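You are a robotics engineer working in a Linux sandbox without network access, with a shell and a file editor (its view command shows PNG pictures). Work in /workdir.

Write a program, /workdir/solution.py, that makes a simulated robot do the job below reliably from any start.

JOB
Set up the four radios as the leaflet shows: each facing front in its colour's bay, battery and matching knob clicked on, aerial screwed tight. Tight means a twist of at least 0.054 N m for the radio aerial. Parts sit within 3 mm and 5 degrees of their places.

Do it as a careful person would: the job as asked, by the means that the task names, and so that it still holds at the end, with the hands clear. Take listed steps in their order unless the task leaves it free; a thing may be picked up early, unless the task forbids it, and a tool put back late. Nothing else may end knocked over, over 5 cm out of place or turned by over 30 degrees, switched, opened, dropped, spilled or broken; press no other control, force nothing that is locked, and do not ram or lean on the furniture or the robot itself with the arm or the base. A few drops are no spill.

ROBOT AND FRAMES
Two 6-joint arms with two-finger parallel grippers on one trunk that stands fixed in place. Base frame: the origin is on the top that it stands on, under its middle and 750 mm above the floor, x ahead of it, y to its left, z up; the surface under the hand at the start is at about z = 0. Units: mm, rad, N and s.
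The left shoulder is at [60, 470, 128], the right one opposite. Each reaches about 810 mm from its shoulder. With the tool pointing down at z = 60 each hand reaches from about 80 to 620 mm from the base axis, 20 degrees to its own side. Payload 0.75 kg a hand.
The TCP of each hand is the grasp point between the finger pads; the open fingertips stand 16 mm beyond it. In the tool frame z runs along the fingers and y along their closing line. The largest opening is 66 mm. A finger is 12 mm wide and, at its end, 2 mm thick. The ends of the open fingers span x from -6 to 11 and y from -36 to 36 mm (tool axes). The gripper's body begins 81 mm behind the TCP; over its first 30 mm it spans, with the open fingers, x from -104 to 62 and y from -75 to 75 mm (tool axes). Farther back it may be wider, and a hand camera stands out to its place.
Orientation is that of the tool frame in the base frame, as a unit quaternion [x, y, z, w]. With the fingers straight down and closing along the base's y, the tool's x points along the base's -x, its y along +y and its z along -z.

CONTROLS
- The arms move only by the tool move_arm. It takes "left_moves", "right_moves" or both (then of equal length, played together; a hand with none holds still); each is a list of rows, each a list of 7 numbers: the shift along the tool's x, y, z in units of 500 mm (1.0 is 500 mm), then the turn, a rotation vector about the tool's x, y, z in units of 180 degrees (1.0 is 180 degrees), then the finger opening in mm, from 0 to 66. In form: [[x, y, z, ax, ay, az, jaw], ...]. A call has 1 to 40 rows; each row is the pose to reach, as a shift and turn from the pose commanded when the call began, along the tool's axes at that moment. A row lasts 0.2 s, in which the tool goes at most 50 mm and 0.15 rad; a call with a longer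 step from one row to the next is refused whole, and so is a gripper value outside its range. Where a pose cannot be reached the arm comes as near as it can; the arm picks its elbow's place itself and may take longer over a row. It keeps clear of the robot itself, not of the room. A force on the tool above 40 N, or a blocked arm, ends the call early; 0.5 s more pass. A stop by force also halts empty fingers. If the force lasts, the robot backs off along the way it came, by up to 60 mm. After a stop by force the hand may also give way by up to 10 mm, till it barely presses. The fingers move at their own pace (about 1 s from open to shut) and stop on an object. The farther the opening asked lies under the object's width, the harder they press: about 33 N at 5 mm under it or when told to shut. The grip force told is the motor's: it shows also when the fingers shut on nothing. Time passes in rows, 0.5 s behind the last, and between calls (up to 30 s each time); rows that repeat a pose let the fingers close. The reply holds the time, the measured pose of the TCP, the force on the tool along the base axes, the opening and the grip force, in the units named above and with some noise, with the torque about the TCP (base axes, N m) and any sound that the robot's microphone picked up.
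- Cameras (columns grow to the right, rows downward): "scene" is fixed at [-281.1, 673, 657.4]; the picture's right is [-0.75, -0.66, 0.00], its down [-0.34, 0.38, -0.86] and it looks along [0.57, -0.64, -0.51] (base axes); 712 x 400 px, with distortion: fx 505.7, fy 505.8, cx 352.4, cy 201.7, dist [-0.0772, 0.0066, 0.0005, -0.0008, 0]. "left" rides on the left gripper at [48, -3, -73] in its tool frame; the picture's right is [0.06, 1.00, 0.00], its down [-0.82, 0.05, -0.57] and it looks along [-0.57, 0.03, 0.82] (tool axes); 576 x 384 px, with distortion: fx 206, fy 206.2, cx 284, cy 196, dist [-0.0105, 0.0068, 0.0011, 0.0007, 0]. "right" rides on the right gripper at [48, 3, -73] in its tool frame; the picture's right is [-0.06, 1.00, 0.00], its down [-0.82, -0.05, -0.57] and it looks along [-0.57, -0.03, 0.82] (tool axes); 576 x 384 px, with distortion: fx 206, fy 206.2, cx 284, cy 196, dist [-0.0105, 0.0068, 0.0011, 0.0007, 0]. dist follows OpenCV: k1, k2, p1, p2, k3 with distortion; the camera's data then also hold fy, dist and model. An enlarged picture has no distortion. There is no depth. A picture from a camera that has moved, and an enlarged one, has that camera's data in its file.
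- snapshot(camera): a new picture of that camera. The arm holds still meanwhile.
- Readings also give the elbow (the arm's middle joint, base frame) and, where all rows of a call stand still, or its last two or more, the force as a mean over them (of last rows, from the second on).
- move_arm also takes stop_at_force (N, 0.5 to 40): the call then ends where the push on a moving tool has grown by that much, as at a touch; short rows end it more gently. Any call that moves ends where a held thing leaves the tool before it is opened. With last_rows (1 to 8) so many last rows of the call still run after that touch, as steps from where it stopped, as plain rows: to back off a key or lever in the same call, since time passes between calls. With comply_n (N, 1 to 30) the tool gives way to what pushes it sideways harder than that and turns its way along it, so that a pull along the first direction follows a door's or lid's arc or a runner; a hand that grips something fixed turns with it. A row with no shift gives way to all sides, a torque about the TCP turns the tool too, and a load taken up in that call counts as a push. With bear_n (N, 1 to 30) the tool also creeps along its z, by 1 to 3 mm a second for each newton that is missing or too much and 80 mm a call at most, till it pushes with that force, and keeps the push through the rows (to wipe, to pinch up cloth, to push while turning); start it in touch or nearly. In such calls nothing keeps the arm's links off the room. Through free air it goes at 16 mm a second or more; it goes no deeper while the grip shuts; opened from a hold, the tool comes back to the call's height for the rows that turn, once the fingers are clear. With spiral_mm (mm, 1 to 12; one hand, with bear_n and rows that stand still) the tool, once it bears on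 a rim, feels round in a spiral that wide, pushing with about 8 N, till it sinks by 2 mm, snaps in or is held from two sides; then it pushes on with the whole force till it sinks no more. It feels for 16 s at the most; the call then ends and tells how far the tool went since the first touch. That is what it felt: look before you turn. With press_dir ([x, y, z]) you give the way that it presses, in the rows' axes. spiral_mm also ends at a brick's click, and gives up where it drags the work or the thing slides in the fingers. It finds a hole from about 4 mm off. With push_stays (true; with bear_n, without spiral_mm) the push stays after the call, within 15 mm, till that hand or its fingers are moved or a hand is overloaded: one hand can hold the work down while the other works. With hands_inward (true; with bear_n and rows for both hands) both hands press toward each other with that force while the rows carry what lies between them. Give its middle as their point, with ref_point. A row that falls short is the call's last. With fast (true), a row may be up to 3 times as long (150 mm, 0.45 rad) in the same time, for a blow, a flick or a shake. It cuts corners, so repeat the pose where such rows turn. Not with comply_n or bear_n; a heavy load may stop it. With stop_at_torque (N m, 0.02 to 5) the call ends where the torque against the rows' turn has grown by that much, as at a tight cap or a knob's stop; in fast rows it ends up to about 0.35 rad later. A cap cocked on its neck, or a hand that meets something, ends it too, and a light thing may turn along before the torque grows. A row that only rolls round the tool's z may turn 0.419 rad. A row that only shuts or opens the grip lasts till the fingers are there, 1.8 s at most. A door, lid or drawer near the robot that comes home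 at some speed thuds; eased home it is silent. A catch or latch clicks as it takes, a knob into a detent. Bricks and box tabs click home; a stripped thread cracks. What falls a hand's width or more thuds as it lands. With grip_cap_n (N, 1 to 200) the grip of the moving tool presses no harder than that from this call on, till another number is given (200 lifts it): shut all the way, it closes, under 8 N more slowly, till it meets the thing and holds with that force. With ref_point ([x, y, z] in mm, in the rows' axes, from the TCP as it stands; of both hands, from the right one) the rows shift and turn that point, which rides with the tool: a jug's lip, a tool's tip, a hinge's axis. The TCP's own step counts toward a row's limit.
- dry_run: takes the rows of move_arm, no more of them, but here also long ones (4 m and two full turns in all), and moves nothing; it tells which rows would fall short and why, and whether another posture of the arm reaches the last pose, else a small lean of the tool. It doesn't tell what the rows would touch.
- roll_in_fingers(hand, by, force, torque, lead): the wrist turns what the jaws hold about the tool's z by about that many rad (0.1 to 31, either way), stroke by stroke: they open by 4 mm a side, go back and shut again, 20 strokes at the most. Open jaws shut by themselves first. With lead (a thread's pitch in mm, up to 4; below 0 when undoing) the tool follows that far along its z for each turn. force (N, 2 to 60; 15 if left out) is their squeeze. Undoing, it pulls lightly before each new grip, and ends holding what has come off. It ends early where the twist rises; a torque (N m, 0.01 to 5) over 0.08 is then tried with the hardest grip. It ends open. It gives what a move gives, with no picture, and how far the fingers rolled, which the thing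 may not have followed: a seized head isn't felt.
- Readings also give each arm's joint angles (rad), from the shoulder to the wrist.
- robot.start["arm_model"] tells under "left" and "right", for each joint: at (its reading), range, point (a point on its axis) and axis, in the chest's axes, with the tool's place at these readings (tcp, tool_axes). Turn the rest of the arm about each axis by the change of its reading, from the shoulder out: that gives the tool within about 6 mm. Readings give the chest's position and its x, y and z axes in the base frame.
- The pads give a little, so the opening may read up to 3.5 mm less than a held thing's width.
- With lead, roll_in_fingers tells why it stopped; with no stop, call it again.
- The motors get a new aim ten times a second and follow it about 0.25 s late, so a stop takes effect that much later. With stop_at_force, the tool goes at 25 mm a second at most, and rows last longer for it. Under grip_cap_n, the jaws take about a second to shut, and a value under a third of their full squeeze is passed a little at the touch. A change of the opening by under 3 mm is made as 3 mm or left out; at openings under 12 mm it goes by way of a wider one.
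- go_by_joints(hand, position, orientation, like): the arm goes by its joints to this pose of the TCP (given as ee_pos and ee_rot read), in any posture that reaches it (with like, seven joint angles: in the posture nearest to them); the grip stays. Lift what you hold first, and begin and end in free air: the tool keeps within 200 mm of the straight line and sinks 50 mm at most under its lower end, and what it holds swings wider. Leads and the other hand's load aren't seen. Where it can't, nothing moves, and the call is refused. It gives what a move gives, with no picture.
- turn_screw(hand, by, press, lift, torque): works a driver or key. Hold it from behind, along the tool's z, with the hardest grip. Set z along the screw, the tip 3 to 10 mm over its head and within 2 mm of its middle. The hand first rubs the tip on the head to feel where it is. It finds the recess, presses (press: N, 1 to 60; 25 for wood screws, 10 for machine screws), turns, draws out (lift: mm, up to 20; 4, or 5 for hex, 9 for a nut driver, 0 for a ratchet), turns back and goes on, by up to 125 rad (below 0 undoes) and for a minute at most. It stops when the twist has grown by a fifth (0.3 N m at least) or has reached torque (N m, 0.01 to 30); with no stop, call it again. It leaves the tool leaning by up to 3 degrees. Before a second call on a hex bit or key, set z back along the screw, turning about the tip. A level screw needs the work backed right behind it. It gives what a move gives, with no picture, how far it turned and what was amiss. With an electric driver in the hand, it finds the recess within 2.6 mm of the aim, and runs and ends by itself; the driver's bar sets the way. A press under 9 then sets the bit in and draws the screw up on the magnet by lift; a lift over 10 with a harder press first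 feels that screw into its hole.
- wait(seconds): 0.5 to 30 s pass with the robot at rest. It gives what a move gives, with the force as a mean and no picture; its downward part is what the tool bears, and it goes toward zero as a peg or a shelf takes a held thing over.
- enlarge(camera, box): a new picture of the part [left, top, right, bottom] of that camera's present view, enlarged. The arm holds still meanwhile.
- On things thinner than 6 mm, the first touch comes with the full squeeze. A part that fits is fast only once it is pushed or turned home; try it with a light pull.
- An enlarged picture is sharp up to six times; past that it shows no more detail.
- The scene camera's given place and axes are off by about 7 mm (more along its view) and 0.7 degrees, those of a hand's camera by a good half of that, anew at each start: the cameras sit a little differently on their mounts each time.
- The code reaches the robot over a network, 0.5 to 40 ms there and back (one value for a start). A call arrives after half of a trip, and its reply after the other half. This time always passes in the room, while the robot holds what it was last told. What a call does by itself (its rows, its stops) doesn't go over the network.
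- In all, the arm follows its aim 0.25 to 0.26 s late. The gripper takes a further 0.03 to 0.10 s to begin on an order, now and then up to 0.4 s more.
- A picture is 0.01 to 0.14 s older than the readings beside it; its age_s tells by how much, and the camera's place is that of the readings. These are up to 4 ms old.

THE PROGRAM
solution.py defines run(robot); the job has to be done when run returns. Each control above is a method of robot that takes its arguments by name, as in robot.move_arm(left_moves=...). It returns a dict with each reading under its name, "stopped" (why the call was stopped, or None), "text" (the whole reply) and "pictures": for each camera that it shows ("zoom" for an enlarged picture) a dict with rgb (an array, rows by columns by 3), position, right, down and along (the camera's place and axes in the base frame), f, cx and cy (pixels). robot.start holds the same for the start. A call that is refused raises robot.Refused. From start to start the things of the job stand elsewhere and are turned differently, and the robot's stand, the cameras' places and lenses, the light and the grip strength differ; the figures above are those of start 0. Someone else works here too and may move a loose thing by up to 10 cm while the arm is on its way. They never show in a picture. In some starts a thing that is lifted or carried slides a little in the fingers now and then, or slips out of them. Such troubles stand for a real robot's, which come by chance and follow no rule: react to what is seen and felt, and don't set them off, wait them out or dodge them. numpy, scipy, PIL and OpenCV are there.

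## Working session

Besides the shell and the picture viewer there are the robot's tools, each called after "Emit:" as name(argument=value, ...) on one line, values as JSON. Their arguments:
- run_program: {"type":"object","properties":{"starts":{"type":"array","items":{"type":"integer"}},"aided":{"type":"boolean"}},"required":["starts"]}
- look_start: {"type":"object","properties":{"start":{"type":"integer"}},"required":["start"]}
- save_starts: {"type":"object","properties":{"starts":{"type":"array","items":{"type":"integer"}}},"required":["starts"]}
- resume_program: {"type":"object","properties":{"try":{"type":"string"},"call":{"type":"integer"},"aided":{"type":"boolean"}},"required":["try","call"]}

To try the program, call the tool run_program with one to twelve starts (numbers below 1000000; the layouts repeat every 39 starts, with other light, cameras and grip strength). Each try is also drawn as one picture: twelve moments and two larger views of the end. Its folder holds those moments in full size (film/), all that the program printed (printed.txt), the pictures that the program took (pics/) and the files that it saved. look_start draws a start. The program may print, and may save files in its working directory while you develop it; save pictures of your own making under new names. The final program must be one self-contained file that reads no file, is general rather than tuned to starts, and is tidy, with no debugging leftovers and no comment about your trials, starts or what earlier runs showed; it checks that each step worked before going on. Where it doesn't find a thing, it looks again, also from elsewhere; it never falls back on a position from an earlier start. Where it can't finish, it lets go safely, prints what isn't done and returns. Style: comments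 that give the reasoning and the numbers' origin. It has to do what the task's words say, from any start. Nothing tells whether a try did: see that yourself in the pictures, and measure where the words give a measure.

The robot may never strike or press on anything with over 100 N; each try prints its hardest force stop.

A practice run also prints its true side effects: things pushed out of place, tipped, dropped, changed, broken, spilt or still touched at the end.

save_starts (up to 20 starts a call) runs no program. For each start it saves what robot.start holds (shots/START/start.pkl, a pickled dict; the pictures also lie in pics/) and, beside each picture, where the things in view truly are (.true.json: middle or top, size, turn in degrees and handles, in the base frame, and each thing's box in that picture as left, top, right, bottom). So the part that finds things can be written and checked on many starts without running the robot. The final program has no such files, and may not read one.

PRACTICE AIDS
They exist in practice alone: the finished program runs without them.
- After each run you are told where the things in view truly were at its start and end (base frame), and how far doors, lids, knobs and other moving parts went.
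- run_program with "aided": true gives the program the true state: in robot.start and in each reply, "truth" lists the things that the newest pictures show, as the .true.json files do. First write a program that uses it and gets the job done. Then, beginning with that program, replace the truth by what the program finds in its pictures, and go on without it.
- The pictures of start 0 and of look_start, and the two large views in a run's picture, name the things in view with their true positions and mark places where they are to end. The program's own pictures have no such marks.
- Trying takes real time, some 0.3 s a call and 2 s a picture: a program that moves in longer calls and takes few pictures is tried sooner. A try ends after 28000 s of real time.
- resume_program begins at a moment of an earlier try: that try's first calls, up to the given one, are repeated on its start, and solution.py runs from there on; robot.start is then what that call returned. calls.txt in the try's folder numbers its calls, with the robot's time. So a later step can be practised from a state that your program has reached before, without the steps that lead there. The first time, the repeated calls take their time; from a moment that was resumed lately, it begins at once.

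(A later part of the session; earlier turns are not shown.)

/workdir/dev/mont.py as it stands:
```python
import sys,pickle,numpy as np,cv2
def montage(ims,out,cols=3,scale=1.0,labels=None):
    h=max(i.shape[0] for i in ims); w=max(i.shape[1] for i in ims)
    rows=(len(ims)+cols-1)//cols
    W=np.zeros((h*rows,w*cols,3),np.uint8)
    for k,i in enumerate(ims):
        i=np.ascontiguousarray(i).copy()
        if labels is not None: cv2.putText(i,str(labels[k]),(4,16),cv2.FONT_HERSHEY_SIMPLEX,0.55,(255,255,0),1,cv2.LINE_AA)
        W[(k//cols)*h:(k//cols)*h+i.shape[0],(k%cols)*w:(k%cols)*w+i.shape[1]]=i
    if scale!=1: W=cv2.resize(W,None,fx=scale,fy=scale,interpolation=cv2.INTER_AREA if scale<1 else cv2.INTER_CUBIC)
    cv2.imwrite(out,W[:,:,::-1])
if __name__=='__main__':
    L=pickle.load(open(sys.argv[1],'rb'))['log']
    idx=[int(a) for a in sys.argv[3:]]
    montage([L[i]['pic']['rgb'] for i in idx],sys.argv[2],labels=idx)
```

Emit:
run_program(starts=[221,222,223,224,225,226,227,228,229,231])

```text
start 221: the program ran to its end; ended at 1099 s after 886 calls; force stops 0; side effects: none; picture: runs/067_start221/film.png
truly, at the start (base frame, mm): radio charger middle [268.0, -7.0, 17.0], turned -84.0 degrees; red crew radio middle [378.0, -367.0, 63.0], turned -90.0 degrees; yellow crew radio middle [398.0, 369.0, 63.0], turned -140.0 degrees; green crew radio middle [377.0, -247.0, 63.0], turned -90.0 degrees; blue crew radio middle [384.0, 274.0, 63.0], turned 36.0 degrees; radio battery middle [307.0, -367.0, 55.0], turned -90.0 degrees; red channel knob middle [245.0, 354.0, 18.0], turned -122.0 degrees; radio aerial middle [233.0, -340.0, 40.0], turned -90.0 degrees; radio battery middle [311.0, 369.0, 55.0], turned -90.0 degrees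; radio aerial middle [237.0, 397.0, 40.0], turned -90.0 degrees; radio battery middle [307.0, -247.0, 55.0], turned -90.0 degrees; green channel knob middle [234.0, -396.0, 18.0], turned -90.0 degrees; radio aerial middle [233.0, -220.0, 40.0], turned -90.0 degrees; radio battery middle [311.0, 249.0, 55.0], turned -90.0 degrees; blue channel knob middle [233.0, -276.0, 18.0], turned -90.0 degrees; crew radio leaflet middle [535.0, 0.0, 133.0], turned -90.0 degrees
truly, at the end (base frame, mm): radio charger middle [273.0, -4.0, 17.0], turned -82.0 degrees; red crew radio middle [270.0, 114.0, 66.0], turned -81.0 degrees; yellow crew radio middle [282.0, 36.0, 66.0], turned -81.0 degrees; green crew radio middle [293.0, -40.0, 66.0], turned -81.0 degrees; blue crew radio middle [304.0, -118.0, 66.0], turned -81.0 degrees; radio battery middle [316.0, -116.0, 64.0], turned -81.0 degrees; red channel knob middle [264.0, 99.0, 119.0], turned -69.0 degrees; radio aerial middle [293.0, -107.0, 141.0], turned 84.0 degrees; radio battery middle [293.0, 38.0, 64.0], turned -81.0 degrees; yellow channel knob middle [275.0, 21.0, 119.0], turned -36.0 degrees; radio aerial middle [260.0, 125.0, 141.0], turned -63.0 degrees; radio battery middle [304.0, -39.0, 64.0], turned -82.0 degrees; green channel knob middle [286.0, -55.0, 119.0], turned -80.0 degrees; radio aerial middle [282.0, -30.0, 141.0], turned -136.0 degrees; radio battery middle [282.0, 116.0, 64.0], turned -81.0 degrees; blue channel knob middle [298.0, -133.0, 119.0], turned -126.0 degrees
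All four radios are set up.

start 222: the program ran to its end; ended at 1266 s after 951 calls; force stops 0; side effects: none; picture: runs/067_start222/film.png
truly, at the start (base frame, mm): radio charger middle [305.0, 2.0, 17.0], turned 77.0 degrees; red crew radio middle [367.0, -372.0, 63.0], turned -90.0 degrees; yellow crew radio middle [364.0, 385.0, 63.0], turned -61.0 degrees; green crew radio middle [367.0, -252.0, 63.0], turned -90.0 degrees; blue crew radio middle [329.0, 257.0, 63.0], turned -44.0 degrees; radio battery middle [297.0, -372.0, 55.0], turned -90.0 degrees; red channel knob middle [202.0, 345.0, 18.0], turned -93.0 degrees; radio aerial middle [223.0, -344.0, 40.0], turned -90.0 degrees; radio battery middle [277.0, 370.0, 55.0], turned -93.0 degrees; yellow channel knob middle [197.0, 225.0, 18.0], turned -93.0 degrees; radio aerial middle [205.0, 401.0, 40.0], turned -93.0 degrees; radio battery middle [297.0, -252.0, 55.0], turned -90.0 degrees; green channel knob middle [223.0, -400.0, 18.0], turned -90.0 degrees; radio aerial middle [223.0, -224.0, 40.0], turned -90.0 degrees; radio battery middle [272.0, 250.0, 55.0], turned -93.0 degrees; blue channel knob middle [223.0, -280.0, 18.0], turned -90.0 degrees
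truly, at the end (base frame, mm): radio charger middle [304.0, 1.0, 17.0], turned 77.0 degrees; red crew radio middle [264.0, -110.0, 66.0], turned 77.0 degrees; yellow crew radio middle [282.0, -34.0, 66.0], turned 78.0 degrees; green crew radio middle [299.0, 42.0, 66.0], turned 77.0 degrees; blue crew radio middle [317.0, 118.0, 66.0], turned 78.0 degrees; radio battery middle [271.0, -31.0, 64.0], turned 77.0 degrees; red channel knob middle [276.0, -99.0, 119.0], turned -29.0 degrees; radio aerial middle [288.0, -48.0, 141.0], turned 54.0 degrees; radio battery middle [288.0, 45.0, 64.0], turned 77.0 degrees; yellow channel knob middle [294.0, -22.0, 119.0], turned 135.0 degrees; radio aerial middle [305.0, 28.0, 141.0], turned 111.0 degrees; radio battery middle [253.0, -107.0, 64.0], turned 77.0 degrees; green channel knob middle [311.0, 53.0, 119.0], turned -131.0 degrees; radio aerial middle [270.0, -124.0, 141.0], turned 36.0 degrees; radio battery middle [306.0, 121.0, 64.0], turned 78.0 degrees; blue channel knob middle [329.0, 130.0, 119.0], turned -163.0 degrees
All four radios are set up.

start 223: the program ran to its end; ended at 1097 s after 904 calls; force stops 0; side effects: none; picture: runs/067_start223/film.png
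truly, at the start (base frame, mm): radio charger middle [287.0, -4.0, 17.0], turned -89.0 degrees; red crew radio middle [353.0, -367.0, 63.0], turned -91.0 degrees; yellow crew radio middle [380.0, 364.0, 63.0], turned -93.0 degrees; green crew radio middle [355.0, -247.0, 63.0], turned -91.0 degrees; blue crew radio middle [373.0, 244.0, 63.0], turned -93.0 degrees; radio battery middle [283.0, -367.0, 55.0], turned -91.0 degrees; red channel knob middle [234.0, 344.0, 18.0], turned -93.0 degrees; radio aerial middle [210.0, -338.0, 40.0], turned -91.0 degrees; radio battery middle [309.0, 368.0, 55.0], turned -93.0 degrees; yellow channel knob middle [222.0, 205.0, 18.0], turned -155.0 degrees; radio aerial middle [237.0, 400.0, 40.0], turned -93.0 degrees; radio battery middle [284.0, -247.0, 55.0], turned -91.0 degrees; green channel knob middle [194.0, -405.0, 18.0], turned -27.0 degrees; radio aerial middle [211.0, -218.0, 40.0], turned -91.0 degrees; radio battery middle [303.0, 248.0, 55.0], turned -93.0 degrees; blue channel knob middle [210.0, -274.0, 18.0], turned -91.0 degrees
truly, at the end (base frame, mm): radio charger middle [287.0, -4.0, 17.0], turned -89.0 degrees; red crew radio middle [299.0, 113.0, 66.0], turned -89.0 degrees; yellow crew radio middle [300.0, 35.0, 66.0], turned -89.0 degrees; green crew radio middle [301.0, -43.0, 66.0], turned -88.0 degrees; blue crew radio middle [303.0, -121.0, 66.0], turned -89.0 degrees; radio battery middle [314.0, -121.0, 64.0], turned -89.0 degrees; red channel knob middle [290.0, 100.0, 119.0], turned -76.0 degrees; radio aerial middle [293.0, -109.0, 141.0], turned -128.0 degrees; radio battery middle [311.0, 113.0, 64.0], turned -89.0 degrees; yellow channel knob middle [292.0, 21.0, 119.0], turned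 -94.0 degrees; radio aerial middle [290.0, 126.0, 141.0], turned -73.0 degrees; radio battery middle [313.0, -42.0, 64.0], turned -89.0 degrees; green channel knob middle [293.0, -56.0, 119.0], turned -57.0 degrees; radio aerial middle [292.0, -30.0, 141.0], turned -144.0 degrees; radio battery middle [312.0, 35.0, 64.0], turned -89.0 degrees; blue channel knob middle [294.0, -135.0, 119.0], turned -151.0 degrees
All four radios are set up.

start 224: the program ran to its end; ended at 1378 s after 981 calls; force stops 0; side effects: none; picture: runs/067_start224/film.png
truly, at the start (base frame, mm): radio charger middle [245.0, 30.0, 17.0], turned 13.0 degrees; red crew radio middle [367.0, -372.0, 63.0], turned -90.0 degrees; yellow crew radio middle [344.0, 364.0, 63.0], turned -89.0 degrees; green crew radio middle [367.0, -252.0, 63.0], turned -90.0 degrees; blue crew radio middle [357.0, 227.0, 63.0], turned -101.0 degrees; radio battery middle [297.0, -372.0, 55.0], turned -90.0 degrees; red channel knob middle [201.0, 335.0, 18.0], turned -89.0 degrees; radio aerial middle [223.0, -344.0, 40.0], turned -90.0 degrees; radio battery middle [274.0, 364.0, 55.0], turned -89.0 degrees; yellow channel knob middle [202.0, 215.0, 18.0], turned -89.0 degrees; radio aerial middle [200.0, 391.0, 40.0], turned -89.0 degrees; radio battery middle [297.0, -252.0, 55.0], turned -90.0 degrees; green channel knob middle [223.0, -400.0, 18.0], turned -90.0 degrees; radio aerial middle [223.0, -224.0, 40.0], turned -90.0 degrees; radio battery middle [275.0, 244.0, 55.0], turned -89.0 degrees; blue channel knob middle [233.0, -260.0, 18.0], turned 21.0 degrees
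truly, at the end (base frame, mm): radio charger middle [245.0, 30.0, 17.0], turned 13.0 degrees; red crew radio middle [128.0, 17.0, 66.0], turned 14.0 degrees; yellow crew radio middle [204.0, 35.0, 66.0], turned 14.0 degrees; green crew radio middle [280.0, 53.0, 66.0], turned 13.0 degrees; blue crew radio middle [356.0, 70.0, 66.0], turned 14.0 degrees; radio battery middle [202.0, 46.0, 64.0], turned 14.0 degrees; red channel knob middle [143.0, 11.0, 119.0], turned 39.0 degrees; radio aerial middle [195.0, 23.0, 141.0], turned -26.0 degrees; radio battery middle [277.0, 64.0, 64.0], turned 14.0 degrees; yellow channel knob middle [220.0, 29.0, 119.0], turned 59.0 degrees; radio aerial middle [270.0, 41.0, 141.0], turned 32.0 degrees; radio battery middle [125.0, 28.0, 64.0], turned 13.0 degrees; green channel knob middle [295.0, 47.0, 119.0], turned 128.0 degrees; radio aerial middle [118.0, 5.0, 141.0], turned -41.0 degrees; radio battery middle [353.0, 81.0, 64.0], turned 15.0 degrees; blue channel knob middle [371.0, 65.0, 119.0], turned -144.0 degrees
All four radios are set up.

start 225: the program ran to its end; ended at 7974 s after 3287 calls; force stops 0; side effects: none; picture: runs/067_start225/film.png
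truly, at the start (base frame, mm): radio charger middle [248.0, 12.0, 17.0], turned -169.0 degrees; red crew radio middle [367.0, -372.0, 63.0], turned -90.0 degrees; yellow crew radio middle [368.0, 389.0, 63.0], turned -51.0 degrees; green crew radio middle [367.0, -252.0, 63.0], turned -90.0 degrees; blue crew radio middle [372.0, 261.0, 63.0], turned 70.0 degrees; radio battery middle [297.0, -372.0, 55.0], turned -90.0 degrees; red channel knob middle [223.0, 339.0, 18.0], turned -90.0 degrees; radio aerial middle [223.0, -344.0, 40.0], turned -90.0 degrees; radio battery middle [296.0, 368.0, 55.0], turned -90.0 degrees; yellow channel knob middle [224.0, 219.0, 18.0], turned -90.0 degrees; radio aerial middle [222.0, 395.0, 40.0], turned -90.0 degrees; radio battery middle [297.0, -252.0, 55.0], turned -90.0 degrees; green channel knob middle [223.0, -400.0, 18.0], turned -90.0 degrees; radio aerial middle [223.0, -224.0, 40.0], turned -90.0 degrees; radio battery middle [297.0, 248.0, 55.0], turned -90.0 degrees; blue channel knob middle [223.0, -280.0, 18.0], turned -90.0 degrees
truly, at the end (base frame, mm): radio charger middle [248.0, 12.0, 17.0], turned -169.0 degrees; red crew radio middle [365.0, 22.0, 66.0], turned -169.0 degrees; yellow crew radio middle [289.0, 6.0, 66.0], turned -168.0 degrees; green crew radio middle [213.0, -9.0, 66.0], turned -168.0 degrees; blue crew radio middle [136.0, -24.0, 66.0], turned -168.0 degrees; radio battery middle [291.0, -5.0, 64.0], turned -167.0 degrees; red channel knob middle [350.0, 28.0, 119.0], turned -132.0 degrees; radio aerial middle [299.0, 18.0, 141.0], turned 154.0 degrees; radio battery middle [138.0, -36.0, 64.0], turned -168.0 degrees; yellow channel knob middle [274.0, 12.0, 119.0], turned -106.0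 degrees; radio aerial middle [167.0, 418.0, 7.0], turned -33.0 degrees; radio battery middle [215.0, -21.0, 64.0], turned -168.0 degrees; green channel knob middle [198.0, -3.0, 119.0], turned 147.0 degrees; radio aerial middle [146.0, -13.0, 141.0], turned 138.0 degrees; radio battery middle [298.0, 247.0, 55.0], turned -89.0 degrees; blue channel knob middle [121.0, -19.0, 119.0], turned 153.0 degrees
the battery was not found
the aerial could not be fitted; the aerial is not in the fingers any more; the aerial lies where it cannot be taken
the battery was not found
the aerial could not be fitted; the aerial lies where it cannot be taken
Not done: red radio's battery, red radio's aerial

start 226: the program ran to its end; ended at 1141 s after 906 calls; force stops 0; side effects: none; picture: runs/067_start226/film.png
truly, at the start (base frame, mm): radio charger middle [308.0, -6.0, 17.0], turned -92.0 degrees; red crew radio middle [368.0, -367.0, 63.0], turned -89.0 degrees; yellow crew radio middle [367.0, 372.0, 63.0], turned -90.0 degrees; green crew radio middle [373.0, -232.0, 63.0], turned -14.0 degrees; blue crew radio middle [367.0, 252.0, 63.0], turned -90.0 degrees; radio battery middle [297.0, -368.0, 55.0], turned -89.0 degrees; red channel knob middle [237.0, 329.0, 18.0], turned 118.0 degrees; radio aerial middle [223.0, -341.0, 40.0], turned -89.0 degrees; radio battery middle [297.0, 372.0, 55.0], turned -90.0 degrees; yellow channel knob middle [223.0, 224.0, 18.0], turned -90.0 degrees; radio aerial middle [223.0, 400.0, 40.0], turned -90.0 degrees; radio battery middle [296.0, -248.0, 55.0], turned -89.0 degrees; green channel knob middle [217.0, -385.0, 18.0], turned -40.0 degrees; radio aerial middle [221.0, -221.0, 40.0], turned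 -89.0 degrees; radio battery middle [297.0, 252.0, 55.0], turned -90.0 degrees; blue channel knob middle [222.0, -277.0, 18.0], turned -89.0 degrees
truly, at the end (base frame, mm): radio charger middle [308.0, -6.0, 17.0], turned -92.0 degrees; red crew radio middle [327.0, 110.0, 66.0], turned -91.0 degrees; yellow crew radio middle [324.0, 33.0, 66.0], turned -91.0 degrees; green crew radio middle [321.0, -45.0, 66.0], turned -91.0 degrees; blue crew radio middle [318.0, -123.0, 66.0], turned -92.0 degrees; radio battery middle [329.0, -123.0, 64.0], turned -92.0 degrees; red channel knob middle [318.0, 97.0, 119.0], turned 175.0 degrees; radio aerial middle [309.0, -110.0, 141.0], turned -133.0 degrees; radio battery middle [339.0, 110.0, 64.0], turned -92.0 degrees; yellow channel knob middle [315.0, 19.0, 119.0], turned -32.0 degrees; radio aerial middle [318.0, 123.0, 141.0], turned -57.0 degrees; radio battery middle [332.0, -46.0, 64.0], turned -91.0 degrees; green channel knob middle [312.0, -59.0, 119.0], turned -88.0 degrees; radio aerial middle [312.0, -33.0, 141.0], turned -145.0 degrees; radio battery middle [335.0, 32.0, 64.0], turned -92.0 degrees; blue channel knob middle [309.0, -136.0, 119.0], turned -136.0 degrees
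All four radios are set up.

start 227: the program ran to its end; ended at 1117 s after 883 calls; force stops 0; side effects: none; picture: runs/067_start227/film.png
truly, at the start (base frame, mm): radio charger middle [302.0, -2.0, 17.0], turned -93.0 degrees; red crew radio middle [367.0, -372.0, 63.0], turned -90.0 degrees; yellow crew radio middle [358.0, 372.0, 63.0], turned -88.0 degrees; green crew radio middle [367.0, -252.0, 63.0], turned -90.0 degrees; blue crew radio middle [363.0, 253.0, 63.0], turned -88.0 degrees; radio battery middle [297.0, -372.0, 55.0], turned -90.0 degrees; red channel knob middle [215.0, 339.0, 18.0], turned -88.0 degrees; radio aerial middle [223.0, -344.0, 40.0], turned -90.0 degrees; radio battery middle [288.0, 370.0, 55.0], turned -88.0 degrees; yellow channel knob middle [208.0, 227.0, 18.0], turned -31.0 degrees; radio battery middle [297.0, -252.0, 55.0], turned -90.0 degrees; green channel knob middle [233.0, -403.0, 18.0], turned 160.0 degrees; radio aerial middle [223.0, -224.0, 40.0], turned -90.0 degrees; radio battery middle [292.0, 250.0, 55.0], turned -88.0 degrees; blue channel knob middle [227.0, -292.0, 18.0], turned -1.0 degrees; radio aerial middle [218.0, 275.0, 40.0], turned -88.0 degrees
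truly, at the end (base frame, mm): radio charger middle [302.0, -2.0, 17.0], turned -93.0 degrees; red crew radio middle [323.0, 114.0, 66.0], turned -92.0 degrees; yellow crew radio middle [319.0, 36.0, 66.0], turned -92.0 degrees; green crew radio middle [314.0, -42.0, 66.0], turned -92.0 degrees; blue crew radio middle [310.0, -119.0, 66.0], turned -93.0 degrees; radio battery middle [321.0, -120.0, 64.0], turned -93.0 degrees; red channel knob middle [314.0, 101.0, 119.0], turned -44.0 degrees; radio aerial middle [301.0, -107.0, 141.0], turned -133.0 degrees; radio battery middle [335.0, 113.0, 64.0], turned -93.0 degrees; yellow channel knob middle [309.0, 23.0, 119.0], turned 26.0 degrees; radio aerial middle [310.0, 49.0, 141.0], turned -57.0 degrees; radio battery middle [325.0, -42.0, 64.0], turned -93.0 degrees; green channel knob middle [304.0, -55.0, 119.0], turned 128.0 degrees; radio aerial middle [305.0, -29.0, 141.0], turned -147.0 degrees; radio battery middle [330.0, 35.0, 64.0], turned -93.0 degrees; blue channel knob middle [300.0, -132.0, 119.0], turned -48.0 degrees
All four radios are set up.

start 228: the program ran to its end; ended at 1191 s after 909 calls; force stops 0; side effects: none; picture: runs/067_start228/film.png
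truly, at the start (base frame, mm): radio charger middle [245.0, -8.0, 17.0], turned 121.0 degrees; red crew radio middle [367.0, -372.0, 63.0], turned -90.0 degrees; yellow crew radio middle [342.0, 376.0, 63.0], turned 7.0 degrees; green crew radio middle [377.0, -239.0, 63.0], turned 10.0 degrees; blue crew radio middle [341.0, 228.0, 63.0], turned 86.0 degrees; radio battery middle [297.0, -372.0, 55.0], turned -90.0 degrees; red channel knob middle [210.0, 338.0, 18.0], turned -92.0 degrees; radio aerial middle [223.0, -344.0, 40.0], turned -90.0 degrees; radio battery middle [284.0, 364.0, 55.0], turned -92.0 degrees; yellow channel knob middle [206.0, 218.0, 18.0], turned -92.0 degrees; radio aerial middle [212.0, 394.0, 40.0], turned -92.0 degrees; radio battery middle [297.0, -252.0, 55.0], turned -90.0 degrees; green channel knob middle [223.0, -400.0, 18.0], turned -90.0 degrees; radio aerial middle [223.0, -224.0, 40.0], turned -90.0 degrees; radio battery middle [281.0, 244.0, 55.0], turned -92.0 degrees; blue channel knob middle [239.0, -270.0, 18.0], turned 167.0 degrees
truly, at the end (base frame, mm): radio charger middle [245.0, -8.0, 17.0], turned 121.0 degrees; red crew radio middle [293.0, -116.0, 66.0], turned 121.0 degrees; yellow crew radio middle [253.0, -49.0, 66.0], turned 122.0 degrees; green crew radio middle [213.0, 18.0, 66.0], turned 122.0 degrees; blue crew radio middle [173.0, 85.0, 66.0], turned 122.0 degrees; radio battery middle [244.0, -55.0, 64.0], turned 121.0 degrees; red channel knob middle [294.0, -100.0, 119.0], turned 0.0 degrees; radio aerial middle [267.0, -55.0, 141.0], turned 80.0 degrees; radio battery middle [204.0, 12.0, 64.0], turned 122.0 degrees; yellow channel knob middle [254.0, -33.0, 119.0], turned -179.0 degrees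; radio aerial middle [228.0, 12.0, 141.0], turned 154.0 degrees; radio battery middle [283.0, -122.0, 64.0], turned 121.0 degrees; green channel knob middle [214.0, 34.0, 119.0], turned 77.0 degrees; radio aerial middle [307.0, -122.0, 141.0], turned 68.0 degrees; radio battery middle [163.0, 79.0, 64.0], turned 122.0 degrees; blue channel knob middle [174.0, 101.0, 119.0], turned 123.0 degrees
All four radios are set up.

start 229: the program ran to its end; ended at 1073 s after 849 calls; force stops 0; side effects: none; picture: runs/067_start229/film.png
truly, at the start (base frame, mm): radio charger middle [244.0, 27.0, 17.0], turned -31.0 degrees; red crew radio middle [371.0, -306.0, 63.0], turned -65.0 degrees; yellow crew radio middle [369.0, 415.0, 63.0], turned -90.0 degrees; green crew radio middle [352.0, -191.0, 63.0], turned 135.0 degrees; blue crew radio middle [368.0, 295.0, 63.0], turned -90.0 degrees; radio battery middle [297.0, -322.0, 55.0], turned -90.0 degrees; red channel knob middle [224.0, 389.0, 18.0], turned -90.0 degrees; radio aerial middle [223.0, -294.0, 40.0], turned -90.0 degrees; radio battery middle [298.0, 416.0, 55.0], turned -90.0 degrees; yellow channel knob middle [223.0, 269.0, 18.0], turned -90.0 degrees; radio aerial middle [225.0, 445.0, 40.0], turned -90.0 degrees; radio battery middle [297.0, -202.0, 55.0], turned -90.0 degrees; green channel knob middle [223.0, -350.0, 18.0], turned -90.0 degrees; radio aerial middle [223.0, -174.0, 40.0], turned -90.0 degrees; radio battery middle [297.0, 296.0, 55.0], turned -90.0 degrees; blue channel knob middle [223.0, -230.0, 18.0], turned -90.0 degrees
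truly, at the end (base frame, mm): radio charger middle [244.0, 27.0, 17.0], turned -31.0 degrees; red crew radio middle [151.0, 100.0, 66.0], turned -31.0 degrees; yellow crew radio middle [218.0, 59.0, 66.0], turned -31.0 degrees; green crew radio middle [285.0, 19.0, 66.0], turned -30.0 degrees; blue crew radio middle [351.0, -22.0, 66.0], turned -31.0 degrees; radio battery middle [357.0, -12.0, 64.0], turned -31.0 degrees; red channel knob middle [158.0, 85.0, 119.0], turned -15.0 degrees; radio aerial middle [336.0, -23.0, 141.0], turned -84.0 degrees; radio battery middle [224.0, 69.0, 64.0], turned -31.0 degrees; yellow channel knob middle [225.0, 45.0, 119.0], turned 15.0 degrees; radio aerial middle [203.0, 58.0, 141.0], turned -27.0 degrees; radio battery middle [291.0, 29.0, 64.0], turned -30.0 degrees; green channel knob middle [292.0, 4.0, 119.0], turned -74.0 degrees; radio aerial middle [269.0, 17.0, 141.0], turned -85.0 degrees; radio battery middle [157.0, 110.0, 64.0], turned -31.0 degrees; blue channel knob middle [358.0, -36.0, 119.0], turned -92.0 degrees
All four radios are set up.

start 231: the program ran to its end; ended at 1214 s after 891 calls; force stops 0; side effects: none; picture: runs/067_start231/film.png
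truly, at the start (base frame, mm): radio charger middle [249.0, -3.0, 17.0], turned 45.0 degrees; red crew radio middle [364.0, -362.0, 63.0], turned -91.0 degrees; yellow crew radio middle [349.0, 348.0, 63.0], turned -169.0 degrees; green crew radio middle [363.0, -253.0, 63.0], turned -91.0 degrees; blue crew radio middle [368.0, 268.0, 63.0], turned -81.0 degrees; radio battery middle [290.0, -372.0, 55.0], turned -91.0 degrees; radio aerial middle [217.0, -342.0, 40.0], turned -91.0 degrees; radio battery middle [282.0, 364.0, 55.0], turned -86.0 degrees; yellow channel knob middle [218.0, 211.0, 18.0], turned -86.0 degrees; radio aerial middle [207.0, 387.0, 40.0], turned -86.0 degrees; radio battery middle [312.0, -247.0, 55.0], turned 95.0 degrees; green channel knob middle [216.0, -398.0, 18.0], turned -91.0 degrees; radio aerial middle [219.0, -222.0, 40.0], turned -91.0 degrees; radio battery middle [290.0, 244.0, 55.0], turned -86.0 degrees; blue channel knob middle [218.0, -278.0, 18.0], turned -91.0 degrees; radio aerial middle [215.0, 267.0, 40.0], turned -86.0 degrees
truly, at the end (base frame, mm): radio charger middle [249.0, -3.0, 17.0], turned 45.0 degrees; red crew radio middle [157.0, -77.0, 66.0], turned 46.0 degrees; yellow crew radio middle [211.0, -21.0, 66.0], turned 46.0 degrees; green crew radio middle [266.0, 34.0, 66.0], turned 46.0 degrees; blue crew radio middle [321.0, 90.0, 66.0], turned 45.0 degrees; radio battery middle [203.0, -13.0, 64.0], turned 46.0 degrees; red channel knob middle [173.0, -73.0, 119.0], turned 94.0 degrees; radio aerial middle [209.0, -37.0, 141.0], turned 5.0 degrees; radio battery middle [258.0, 42.0, 64.0], turned 46.0 degrees; yellow channel knob middle [227.0, -18.0, 119.0], turned 111.0 degrees; radio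 aerial middle [264.0, 19.0, 141.0], turned 83.0 degrees; radio battery middle [148.0, -69.0, 64.0], turned 46.0 degrees; green channel knob middle [282.0, 38.0, 119.0], turned 15.0 degrees; radio aerial middle [155.0, -92.0, 141.0], turned -11.0 degrees; radio battery middle [313.0, 98.0, 64.0], turned 45.0 degrees; blue channel knob middle [337.0, 93.0, 119.0], turned 169.0 degrees
All four radios are set up.
```

```bash
cd /workdir; cat dev/pp.py; ls runs/067_start225 runs/067_start225/film; ls runs/067_start225/pics | wc -l; head -c 1500 runs/067_start225/calls.txt; echo; for s in 221 222 223 224 225 226 227 228 229 231; do echo $s; grep -c "left the tool" runs/067_start$s/calls.txt; grep -ci "thud" runs/067_start$s/calls.txt; done
```

```text
import sys,glob,re,cv2,numpy as np
from mont import montage
run,a,b=sys.argv[1],int(sys.argv[2]),int(sys.argv[3]);kind=sys.argv[4] if len(sys.argv)>4 else ''
fs=sorted((int(re.search(r'/(\d+)_',f[f.rfind('/'):]).group(1)),f) for f in glob.glob(f'/workdir/runs/{run}/pics/*{kind}.png'))
fs=[(i,f) for i,f in fs if a<=i<=b]
n=int(sys.argv[5]) if len(sys.argv)>5 else 20
if len(fs)>n: fs=[fs[int(k)] for k in np.linspace(0,len(fs)-1,n)]
print([i for i,_ in fs])
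montage([cv2.resize(cv2.imread(f)[:,:,::-1],(576,384)) for _,f in fs],'/workdir/pics/a.png',cols=4,scale=0.8,labels=[i for i,_ in fs])
runs/067_start225:
calls.txt
film
film.png
pics
printed.txt
solution.py

runs/067_start225/film:
00_0s.png
01_89s.png
02_285s.png
03_698s.png
04_1361s.png
05_1891s.png
06_2908s.png
07_3979s.png
08_4912s.png
09_5740s.png
10_7052s.png
11_7974s.png
1818
1 2.2 s move_arm
2 5.8 s move_arm
3 8.6 s move_arm
4 8.7 s snapshot
5 10.2 s move_arm
6 10.3 s enlarge
7 11.9 s move_arm
8 11.9 s enlarge
9 13.8 s move_arm
10 13.8 s snapshot
11 18.6 s move_arm
12 18.7 s snapshot
13 20.3 s move_arm
14 20.4 s snapshot
15 22.0 s move_arm
16 22.0 s snapshot
17 26.4 s move_arm
18 26.4 s snapshot
19 35.6 s move_arm
20 39.0 s move_arm
21 39.0 s snapshot
22 41.0 s move_arm
23 41.1 s snapshot
24 45.5 s move_arm
25 45.6 s snapshot
26 47.2 s move_arm
27 47.2 s snapshot
28 51.4 s move_arm
29 51.5 s snapshot
30 53.3 s move_arm
31 53.3 s snapshot
32 66.7 s move_arm
33 69.5 s move_arm
34 69.5 s snapshot
35 71.5 s move_arm
36 71.6 s enlarge
37 73.1 s move_arm
38 73.2 s enlarge
39 74.8 s move_arm
40 74.8 s snapshot
41 76.9 s move_arm
42 77.0 s snapshot
43 81.2 s move_arm
44 81.3 s snapshot
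45 88.9 s move_arm
46 89.0 s snapshot
47 90.4 s move_arm
48 90.5 s snapshot
49 91.9 s move_arm
50 92.0 s snapshot
51 101.0 s move_arm
52 104.5 s move_arm
53 104.6 s snapshot
54 109.1 s move_arm
55 109.2 s snapshot
56 111.0 s move_arm
57 111.0 s snapshot
58 114.8 s move_arm
59 114.9 s snapshot
60 116.4 s move_arm
61 116.5 s snapshot
62 120.7 s move_arm
63 120.7 s snapshot
64 122.5 s move_arm
65 122.6 s snapshot
66 127.2 s move_arm
67 127.3 s snapshot
68 130.1 s move_arm
69 130.1 s snapshot
70 132.7 s move_arm
71 132.7 s snapshot
72 135.9 s move_arm
73 136.0 s snapshot
74 138.2 s move_arm
75 139.7 s move_arm
76 139.8 s snapshot
77 144.0 s move_arm
78 144.1 s snapshot
79 152.
221
0
0
222
0
0
223
0
0
224
0
0
225
0
0
226
0
0
227
0
0
228
0
0
229
0
0
231
0
0
```

View /workdir/runs/067_start225/film.png

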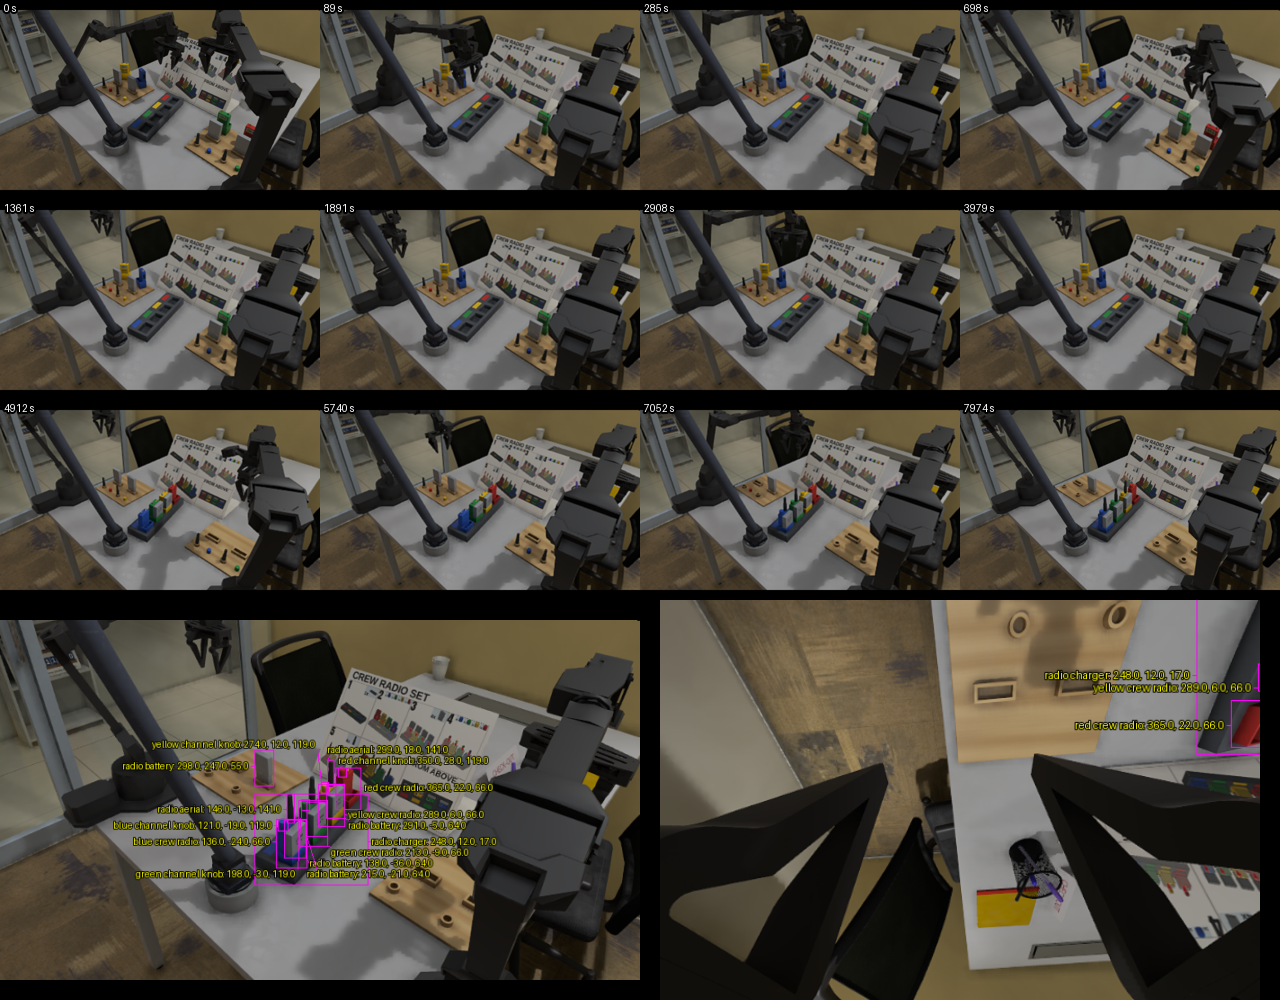

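```bash
cd /workdir/dev && python pp.py 067_start225 50 80 left 12 && cp ../pics/a.png ../pics/s225.png && python - <<'EOF'
import cv2,numpy as np,glob
ims=[]
for s in (221,222,223,224,226,227,228,229,231):
    f=sorted(glob.glob(f'/workdir/runs/067_start{s}/film/11_*.png'))[0]
    im=cv2.imread(f);h,w=im.shape[:2]
    c=im[int(h*.22):int(h*.82),int(w*.27):int(w*.68)]
    c=cv2.resize(c,(560,460),interpolation=cv2.INTER_CUBIC);cv2.putText(c,str(s),(8,26),0,0.9,(0,255,255),2);ims.append(c)
cv2.imwrite('/workdir/pics/ends.png',np.vstack([np.hstack(ims[i:i+3]) for i in (0,3,6)]))
EOF
cat hook.py; grep -n "def board_outline" -A45 ../src/d_vision.py
```

```text
[50, 52, 55, 58, 60, 62, 66, 69, 71, 73, 76, 80]

# ---- DEV HOOK
import sys, pickle as _pk, traceback as _tb
np.set_printoptions(suppress=True,linewidth=200,precision=1)
_LOG=open('log.txt','w')
def L(*a): _LOG.write(f'[{len(REC.log)}] '+' '.join(str(x) for x in a)+'\n');_LOG.flush()
class _Rec:
    def __init__(s,robot): s._r=robot;s.start=robot.start;s.Refused=robot.Refused;s.log=[]
    def __getattr__(s,n):
        f=getattr(s._r,n)
        def g(**k):
            STATES[len(s.log)]=_state()
            r=f(**k);s.log.append((n,k,r))
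            odd=[l for l in r.get('text','').split('\n') if n not in('snapshot','enlarge','dry_run') and not l.startswith(('left_','right_','chest','time_s','left joints','right joints','stops so'))]
            if odd: L('  !!',n,odd)
            return r
        return g
SEEN={};NOTES=[];STATES={};JOB=None
def _state():
    if JOB is None: return None
    P=JOB.parts;ix=lambda p:P.index(p) if p in P else None
    return _pk.dumps(dict(arms=[{k:(ix(v) if k=='held' else v) for k,v in a.__dict__.items() if k not in('robot','chain','reply','mount_misfit')} for a in JOB.arms],
      parts=[{k:(ix(v) if k=='home' else v) for k,v in p.__dict__.items() if k not in('shape','tried')} for p in P],active=None if JOB.active is None else JOB.arms.index(JOB.active)))
_SH=lambda n:globals()[n.upper()]
def restore(robot,run_name,call):
    global REC,JOB
    st,states=_pk.load(open(f'/workdir/runs/{run_name}/states.pkl','rb'));S=_pk.loads(states[call])
    REC=_Rec(robot);REC.start=st;REC.log=[('none',{},{})]*call;JOB=Job(REC);JOB.working=1
    JOB.parts=[Part(p['name'],_SH(p['name'])) for p in S['parts']]
    for p,d in zip(JOB.parts,S['parts']):
        p.__dict__.update(d);p.home=None if d['home'] is None else JOB.parts[d['home']]
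    JOB.charger=JOB.parts[0];JOB.fixtures+=[Part('holders',SOCKETS,T=b.T) for b in JOB.parts if b.name=='board']
    for p in JOB.parts: p.is_done=p.is_done or (p.home is not None and 'is_done' not in S['parts'][0])
    for a,d in zip(JOB.arms,S['arms']):
        a.__dict__.update(d);a.held=None if d['held'] is None else JOB.parts[d['held']]
    JOB.active=None if S['active'] is None else JOB.arms[S['active']]
    return JOB
def part_named(n): return [p for p in JOB.parts if str(p)==n][0]
def _save():
    _pk.dump((REC.start,REC.log,NOTES),open('rec.pkl','wb'));_pk.dump((REC.start,STATES),open('states.pkl','wb'))
def _tw(T): v=to_twist(T);return np.r_[v[:3],v[3:]/DEG]
def _wrap(cls,name,after):
    f=getattr(cls,name)
    def g(s,*a,**k):
        r=f(s,*a,**k);after(s,r,*a,**k);return r
    setattr(cls,name,g)
def _v(s,r,arm,pic): s.idx=len(REC.log)-1
_wrap(View,'__init__',_v)
def _s(s,r,view,part,guess,doubt,others=(),*a,**k):
    if hasattr(JOB,'working') and not sys._getframe(2).f_code.co_name=='<genexpr>':
        NOTES.append(dict(idx=view.idx,side=view.arm.side,cal=view.arm.cal.copy(),white=view.arm.white,q=view.q,width=view.width,name=part.name,colour=part.colour,buried=part.buried,T=s.T,guess=guess,doubt=doubt,support=s.support,held=part.in_hand is not None,
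          others=[(o.name,o.colour,o.T.copy(),None if o.in_hand is None else o.in_hand.copy()) for o in others if o is not part]))
        L('    sight',len(NOTES)-1,part,'held' if part.in_hand is not None else '',f'sup {s.support:.2f} n {s.count}','d',_tw(inverse(view.tool@part.in_hand if part.in_hand is not None else part.T)@s.T) if part.T is not None else '')
_wrap(Sighting,'__init__',_s)
_wrap(Arm,'glide',lambda s,r,goal,*a,**k:L('    glide',s.miss(goal)[:3],s.miss(goal)[3:]/DEG,s.force))
_wrap(Arm,'press',lambda s,r,d,*a,**k:L('     press',d,k,'tip',apply(s.tool,s.tip()),'F',s.force,'w',s.width,'t',s.reply['time_s']))
_wrap(Arm,'roll',lambda s,r,a,*b,**k:L('     roll',round(a,2),'->',round(r,2),'F',s.force,'Tq',s.reply[s.side+'_wrist_torque'][2],'w',s.width,'g',s.reply[s.side+'_grasp_force']) if a>0 else 0)
_push=Arm.push
def _p(s,g,*b):
    i=len(REC.log);_push(s,g,*b);F=np.array([r[s.side+'_wrist_force'] for _,_,r in REC.log[i:]])
    L('     push',s.miss(g)[:3],s.miss(g)[3:]/DEG,'steps',len(F),'Fmax %.0f lat %.0f'%(F[:,2].max(),np.hypot(F[:,0],F[:,1]).max()),'F',s.force,s.clicked)
Arm.push=_p
_wrap(Job,'pick',lambda s,r,arm,part,*a:L('  picked',r,arm.side,part,'w',arm.width,None if part.in_hand is None else part.in_hand[:3,3]))
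_wrap(Job,'survey_board',lambda s,r,arm,*a:L('survey',arm.side,arm.cal[:6]/DEG,arm.cal[6:9],arm.cal[9:12]/DEG,arm.cal[12:15],[(str(p),p.T[:2,3],round(yaw_of(p.T)/DEG)) for p in s.parts]))
def _co(s,r,arm,part,carrier):
    if part.in_hand is not None: L('   rel',_tw(inverse(s.seat_of(part,carrier))@arm.tool@part.in_hand)[:5])
_wrap(Job,'check_carrier',_co)
_wrap(Job,'centre_on',lambda s,r,arm,part:L('     centred',apply(inverse(arm.tool),apply(part.T,20*Z))))
_wrap(Job,'find',lambda s,r,part:L('  FOUND AGAIN',part,part.middle,'tilt %.0f yaw %.0f'%(tilt_of(part.T)/DEG,yaw_of(part.T)/DEG),'buried',part.buried))
_wrap(Job,'plan_turn',lambda s,r,part:L('  TURN',part,r[0].arm.side,'merit %.1f'%r[0].merit,'open',r[0].opening,'pick z',(part.T@r[0].grasp)[:3,2]*10,'x up %.2f'%(part.T@r[0].grasp)[2,0],'goal',r[1][:3,3],'tilt %.0f'%(tilt_of(r[1])/DEG),'z',(r[1]@r[0].grasp)[:3,2]*10))
_id=identify
def identify(*a):
    JOB.__dict__.pop('working',0);r=_id(*a);JOB.working=1;L('  IDENT',len(a[0]),'views merit %.2f'%r[0],*(() if r[1] is None else (apply(r[1],a[1].shape.middle),'tilt %.0f'%(tilt_of(r[1])/DEG))));return r
_ti=Trouble.__init__
def _tinit(s,*a): Exception.__init__(s,*a);L('  MISHAP',a[0],sys._getframe(1).f_code.co_name,sys._getframe(2).f_code.co_name)
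Trouble.__init__=_tinit
_wrap(Arm,'land',lambda s,r,goal:L('     landed',s.miss(goal)[:3],s.miss(goal)[3:]/DEG,'F',s.force))
_wrap(Arm,'may_go',lambda s,r,goal,o:0 if r else L('     not allowed',goal[:3,3],goal[:3,2]*10))
_inst=Job.install
def _install(s,part,carrier,*a):
    s.working=1;L('install',part,carrier);_inst(s,part,carrier,*a);L('  done',part,_tw(inverse(s.seat_of(part,carrier))@part.T))
Job.install=_install
def run(robot):
    global REC,JOB
    REC=_Rec(robot);JOB=Job(REC)
    try: JOB.run()
    except Exception: L(_tb.format_exc());print(_tb.format_exc().strip().split('\n')[-1])
    finally: _save()
def experiment(run_name,call):
    def deco(f):
        def run(robot):
            job=restore(robot,run_name,call)
            try: f(job,job.active)
            except Exception: L(_tb.format_exc());print(_tb.format_exc().strip().split('\n')[-1])
            finally: _save()
        globals()['run']=run
    return deco
_wrap(Job,'approach',lambda s,r,arm,part,T,o:L('    approach jaw',arm.jaw,'lift %.0f'%(arm.tool[2,3]-T[2,3])) if arm.jaw<66 or arm.tool[2,3]-T[2,3]>12 else 0)
_bl=by_lettering
def by_lettering(view,T):
    r=_bl(view,T)
    if r[:3,0]@T[:3,0]<0: L('  REVERSED battery',T[:3,3])
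    return r
414:def board_outline(views, near):
415-    """A board's pose but for a half turn: its rectangle has wood just inside and, unlike a wooden
416-    floor, none just outside. None if there is no such place."""
417-    grid = ground_grid(near, 240, 0.0)
418-    wood = tint_map(views, 'wood', grid, [BOARD_TOP * Z]).astype(np.float32)
419-    cells, hits = ground_grid((0, 0), 180, 0.0), []
420-    for yaw in np.arange(0, 180, 2) * DEG:
421-        beyond = np.max(np.abs(cells @ turn(Z * yaw))[..., :2] - BOARD.boxes[0][1][:2], -1)
422-        kernel = -np.sign(beyond) * (np.abs(beyond) < 10)
423-        merit = cv2.filter2D(wood, -1, kernel / np.sum(kernel > 0), borderType=cv2.BORDER_CONSTANT)
424-        hits.append((merit.max(), upright(*grid[np.unravel_index(merit.argmax(), merit.shape)], yaw)))
425-    score, T = max(hits, key=lambda hit: hit[0])
426-    return T if score > 0.3 else None
427-
428-
429-def charger_from_labels(view):
430-    """The charger's pose as this view sees it, from two or more of its labels; None without them.
431-    Good to some millimetres even before the arm is calibrated."""
432-    blobs = []
433-    for colour, x in zip(COLOURS, BAY_X):
434-        mask = (view.tint(colour) > 0.5).astype(np.uint8)
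435-        for contour in cv2.findContours(mask, cv2.RETR_EXTERNAL, cv2.CHAIN_APPROX_NONE)[0]:
436-            if len(contour) < 30 or not view.shows(contour[:, 0]).all():
437-                continue
438-            flat = np.array([view.on_level(p, CHARGER_TOP)[:2] for p in contour[::2, 0]], np.float32)
439-            middle, sides, _ = cv2.minAreaRect(flat)
440-            if 40 < max(sides) < 66 and 15 < min(sides) < 30 and cv2.contourArea(flat) > 0.75 * np.prod(sides):
441-                blobs.append((x, np.array(middle)))
442-    best = []
443-    for (x1, p1), (x2, p2) in itertools.combinations(blobs, 2):
444-        if x1 != x2 and abs(np.linalg.norm((p2 - p1) / (x2 - x1)) - 1) < 0.2:
445-            row = [(x, p) for x, p in blobs if np.linalg.norm(p1 + (x - x1) * (p2 - p1) / (x2 - x1) - p) < 14]
446-            if len(row) > len(best):
447-                best = row
448-    if not best:
449-        return None
450-    (x1, p1), (x2, p2) = best[0], best[-1]
451-    guess = upright(*p1, 0, math.atan2(*(p2 - p1)[::-1])) @ shift(-x1, -LABEL_Y)
452-    labels = np.array([(x, LABEL_Y, CHARGER_TOP) for x, _ in best])
453-    pixels = view.pixels([(*p, CHARGER_TOP) for _, p in best])
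454-    loose = spread(30, 10, 2, 10) if not view.arm.cal[:6].any() else spread(30, 3, 0.6, 10)
455-
456-    def misfit(v):
457-        return np.r_[(view.pixels(apply(guess @ from_twist(v * loose), labels)) - pixels).ravel() / 0.5, v]
458-
459-    return guess @ from_twist(least_squares(misfit, np.zeros(6)).x * loose)
```

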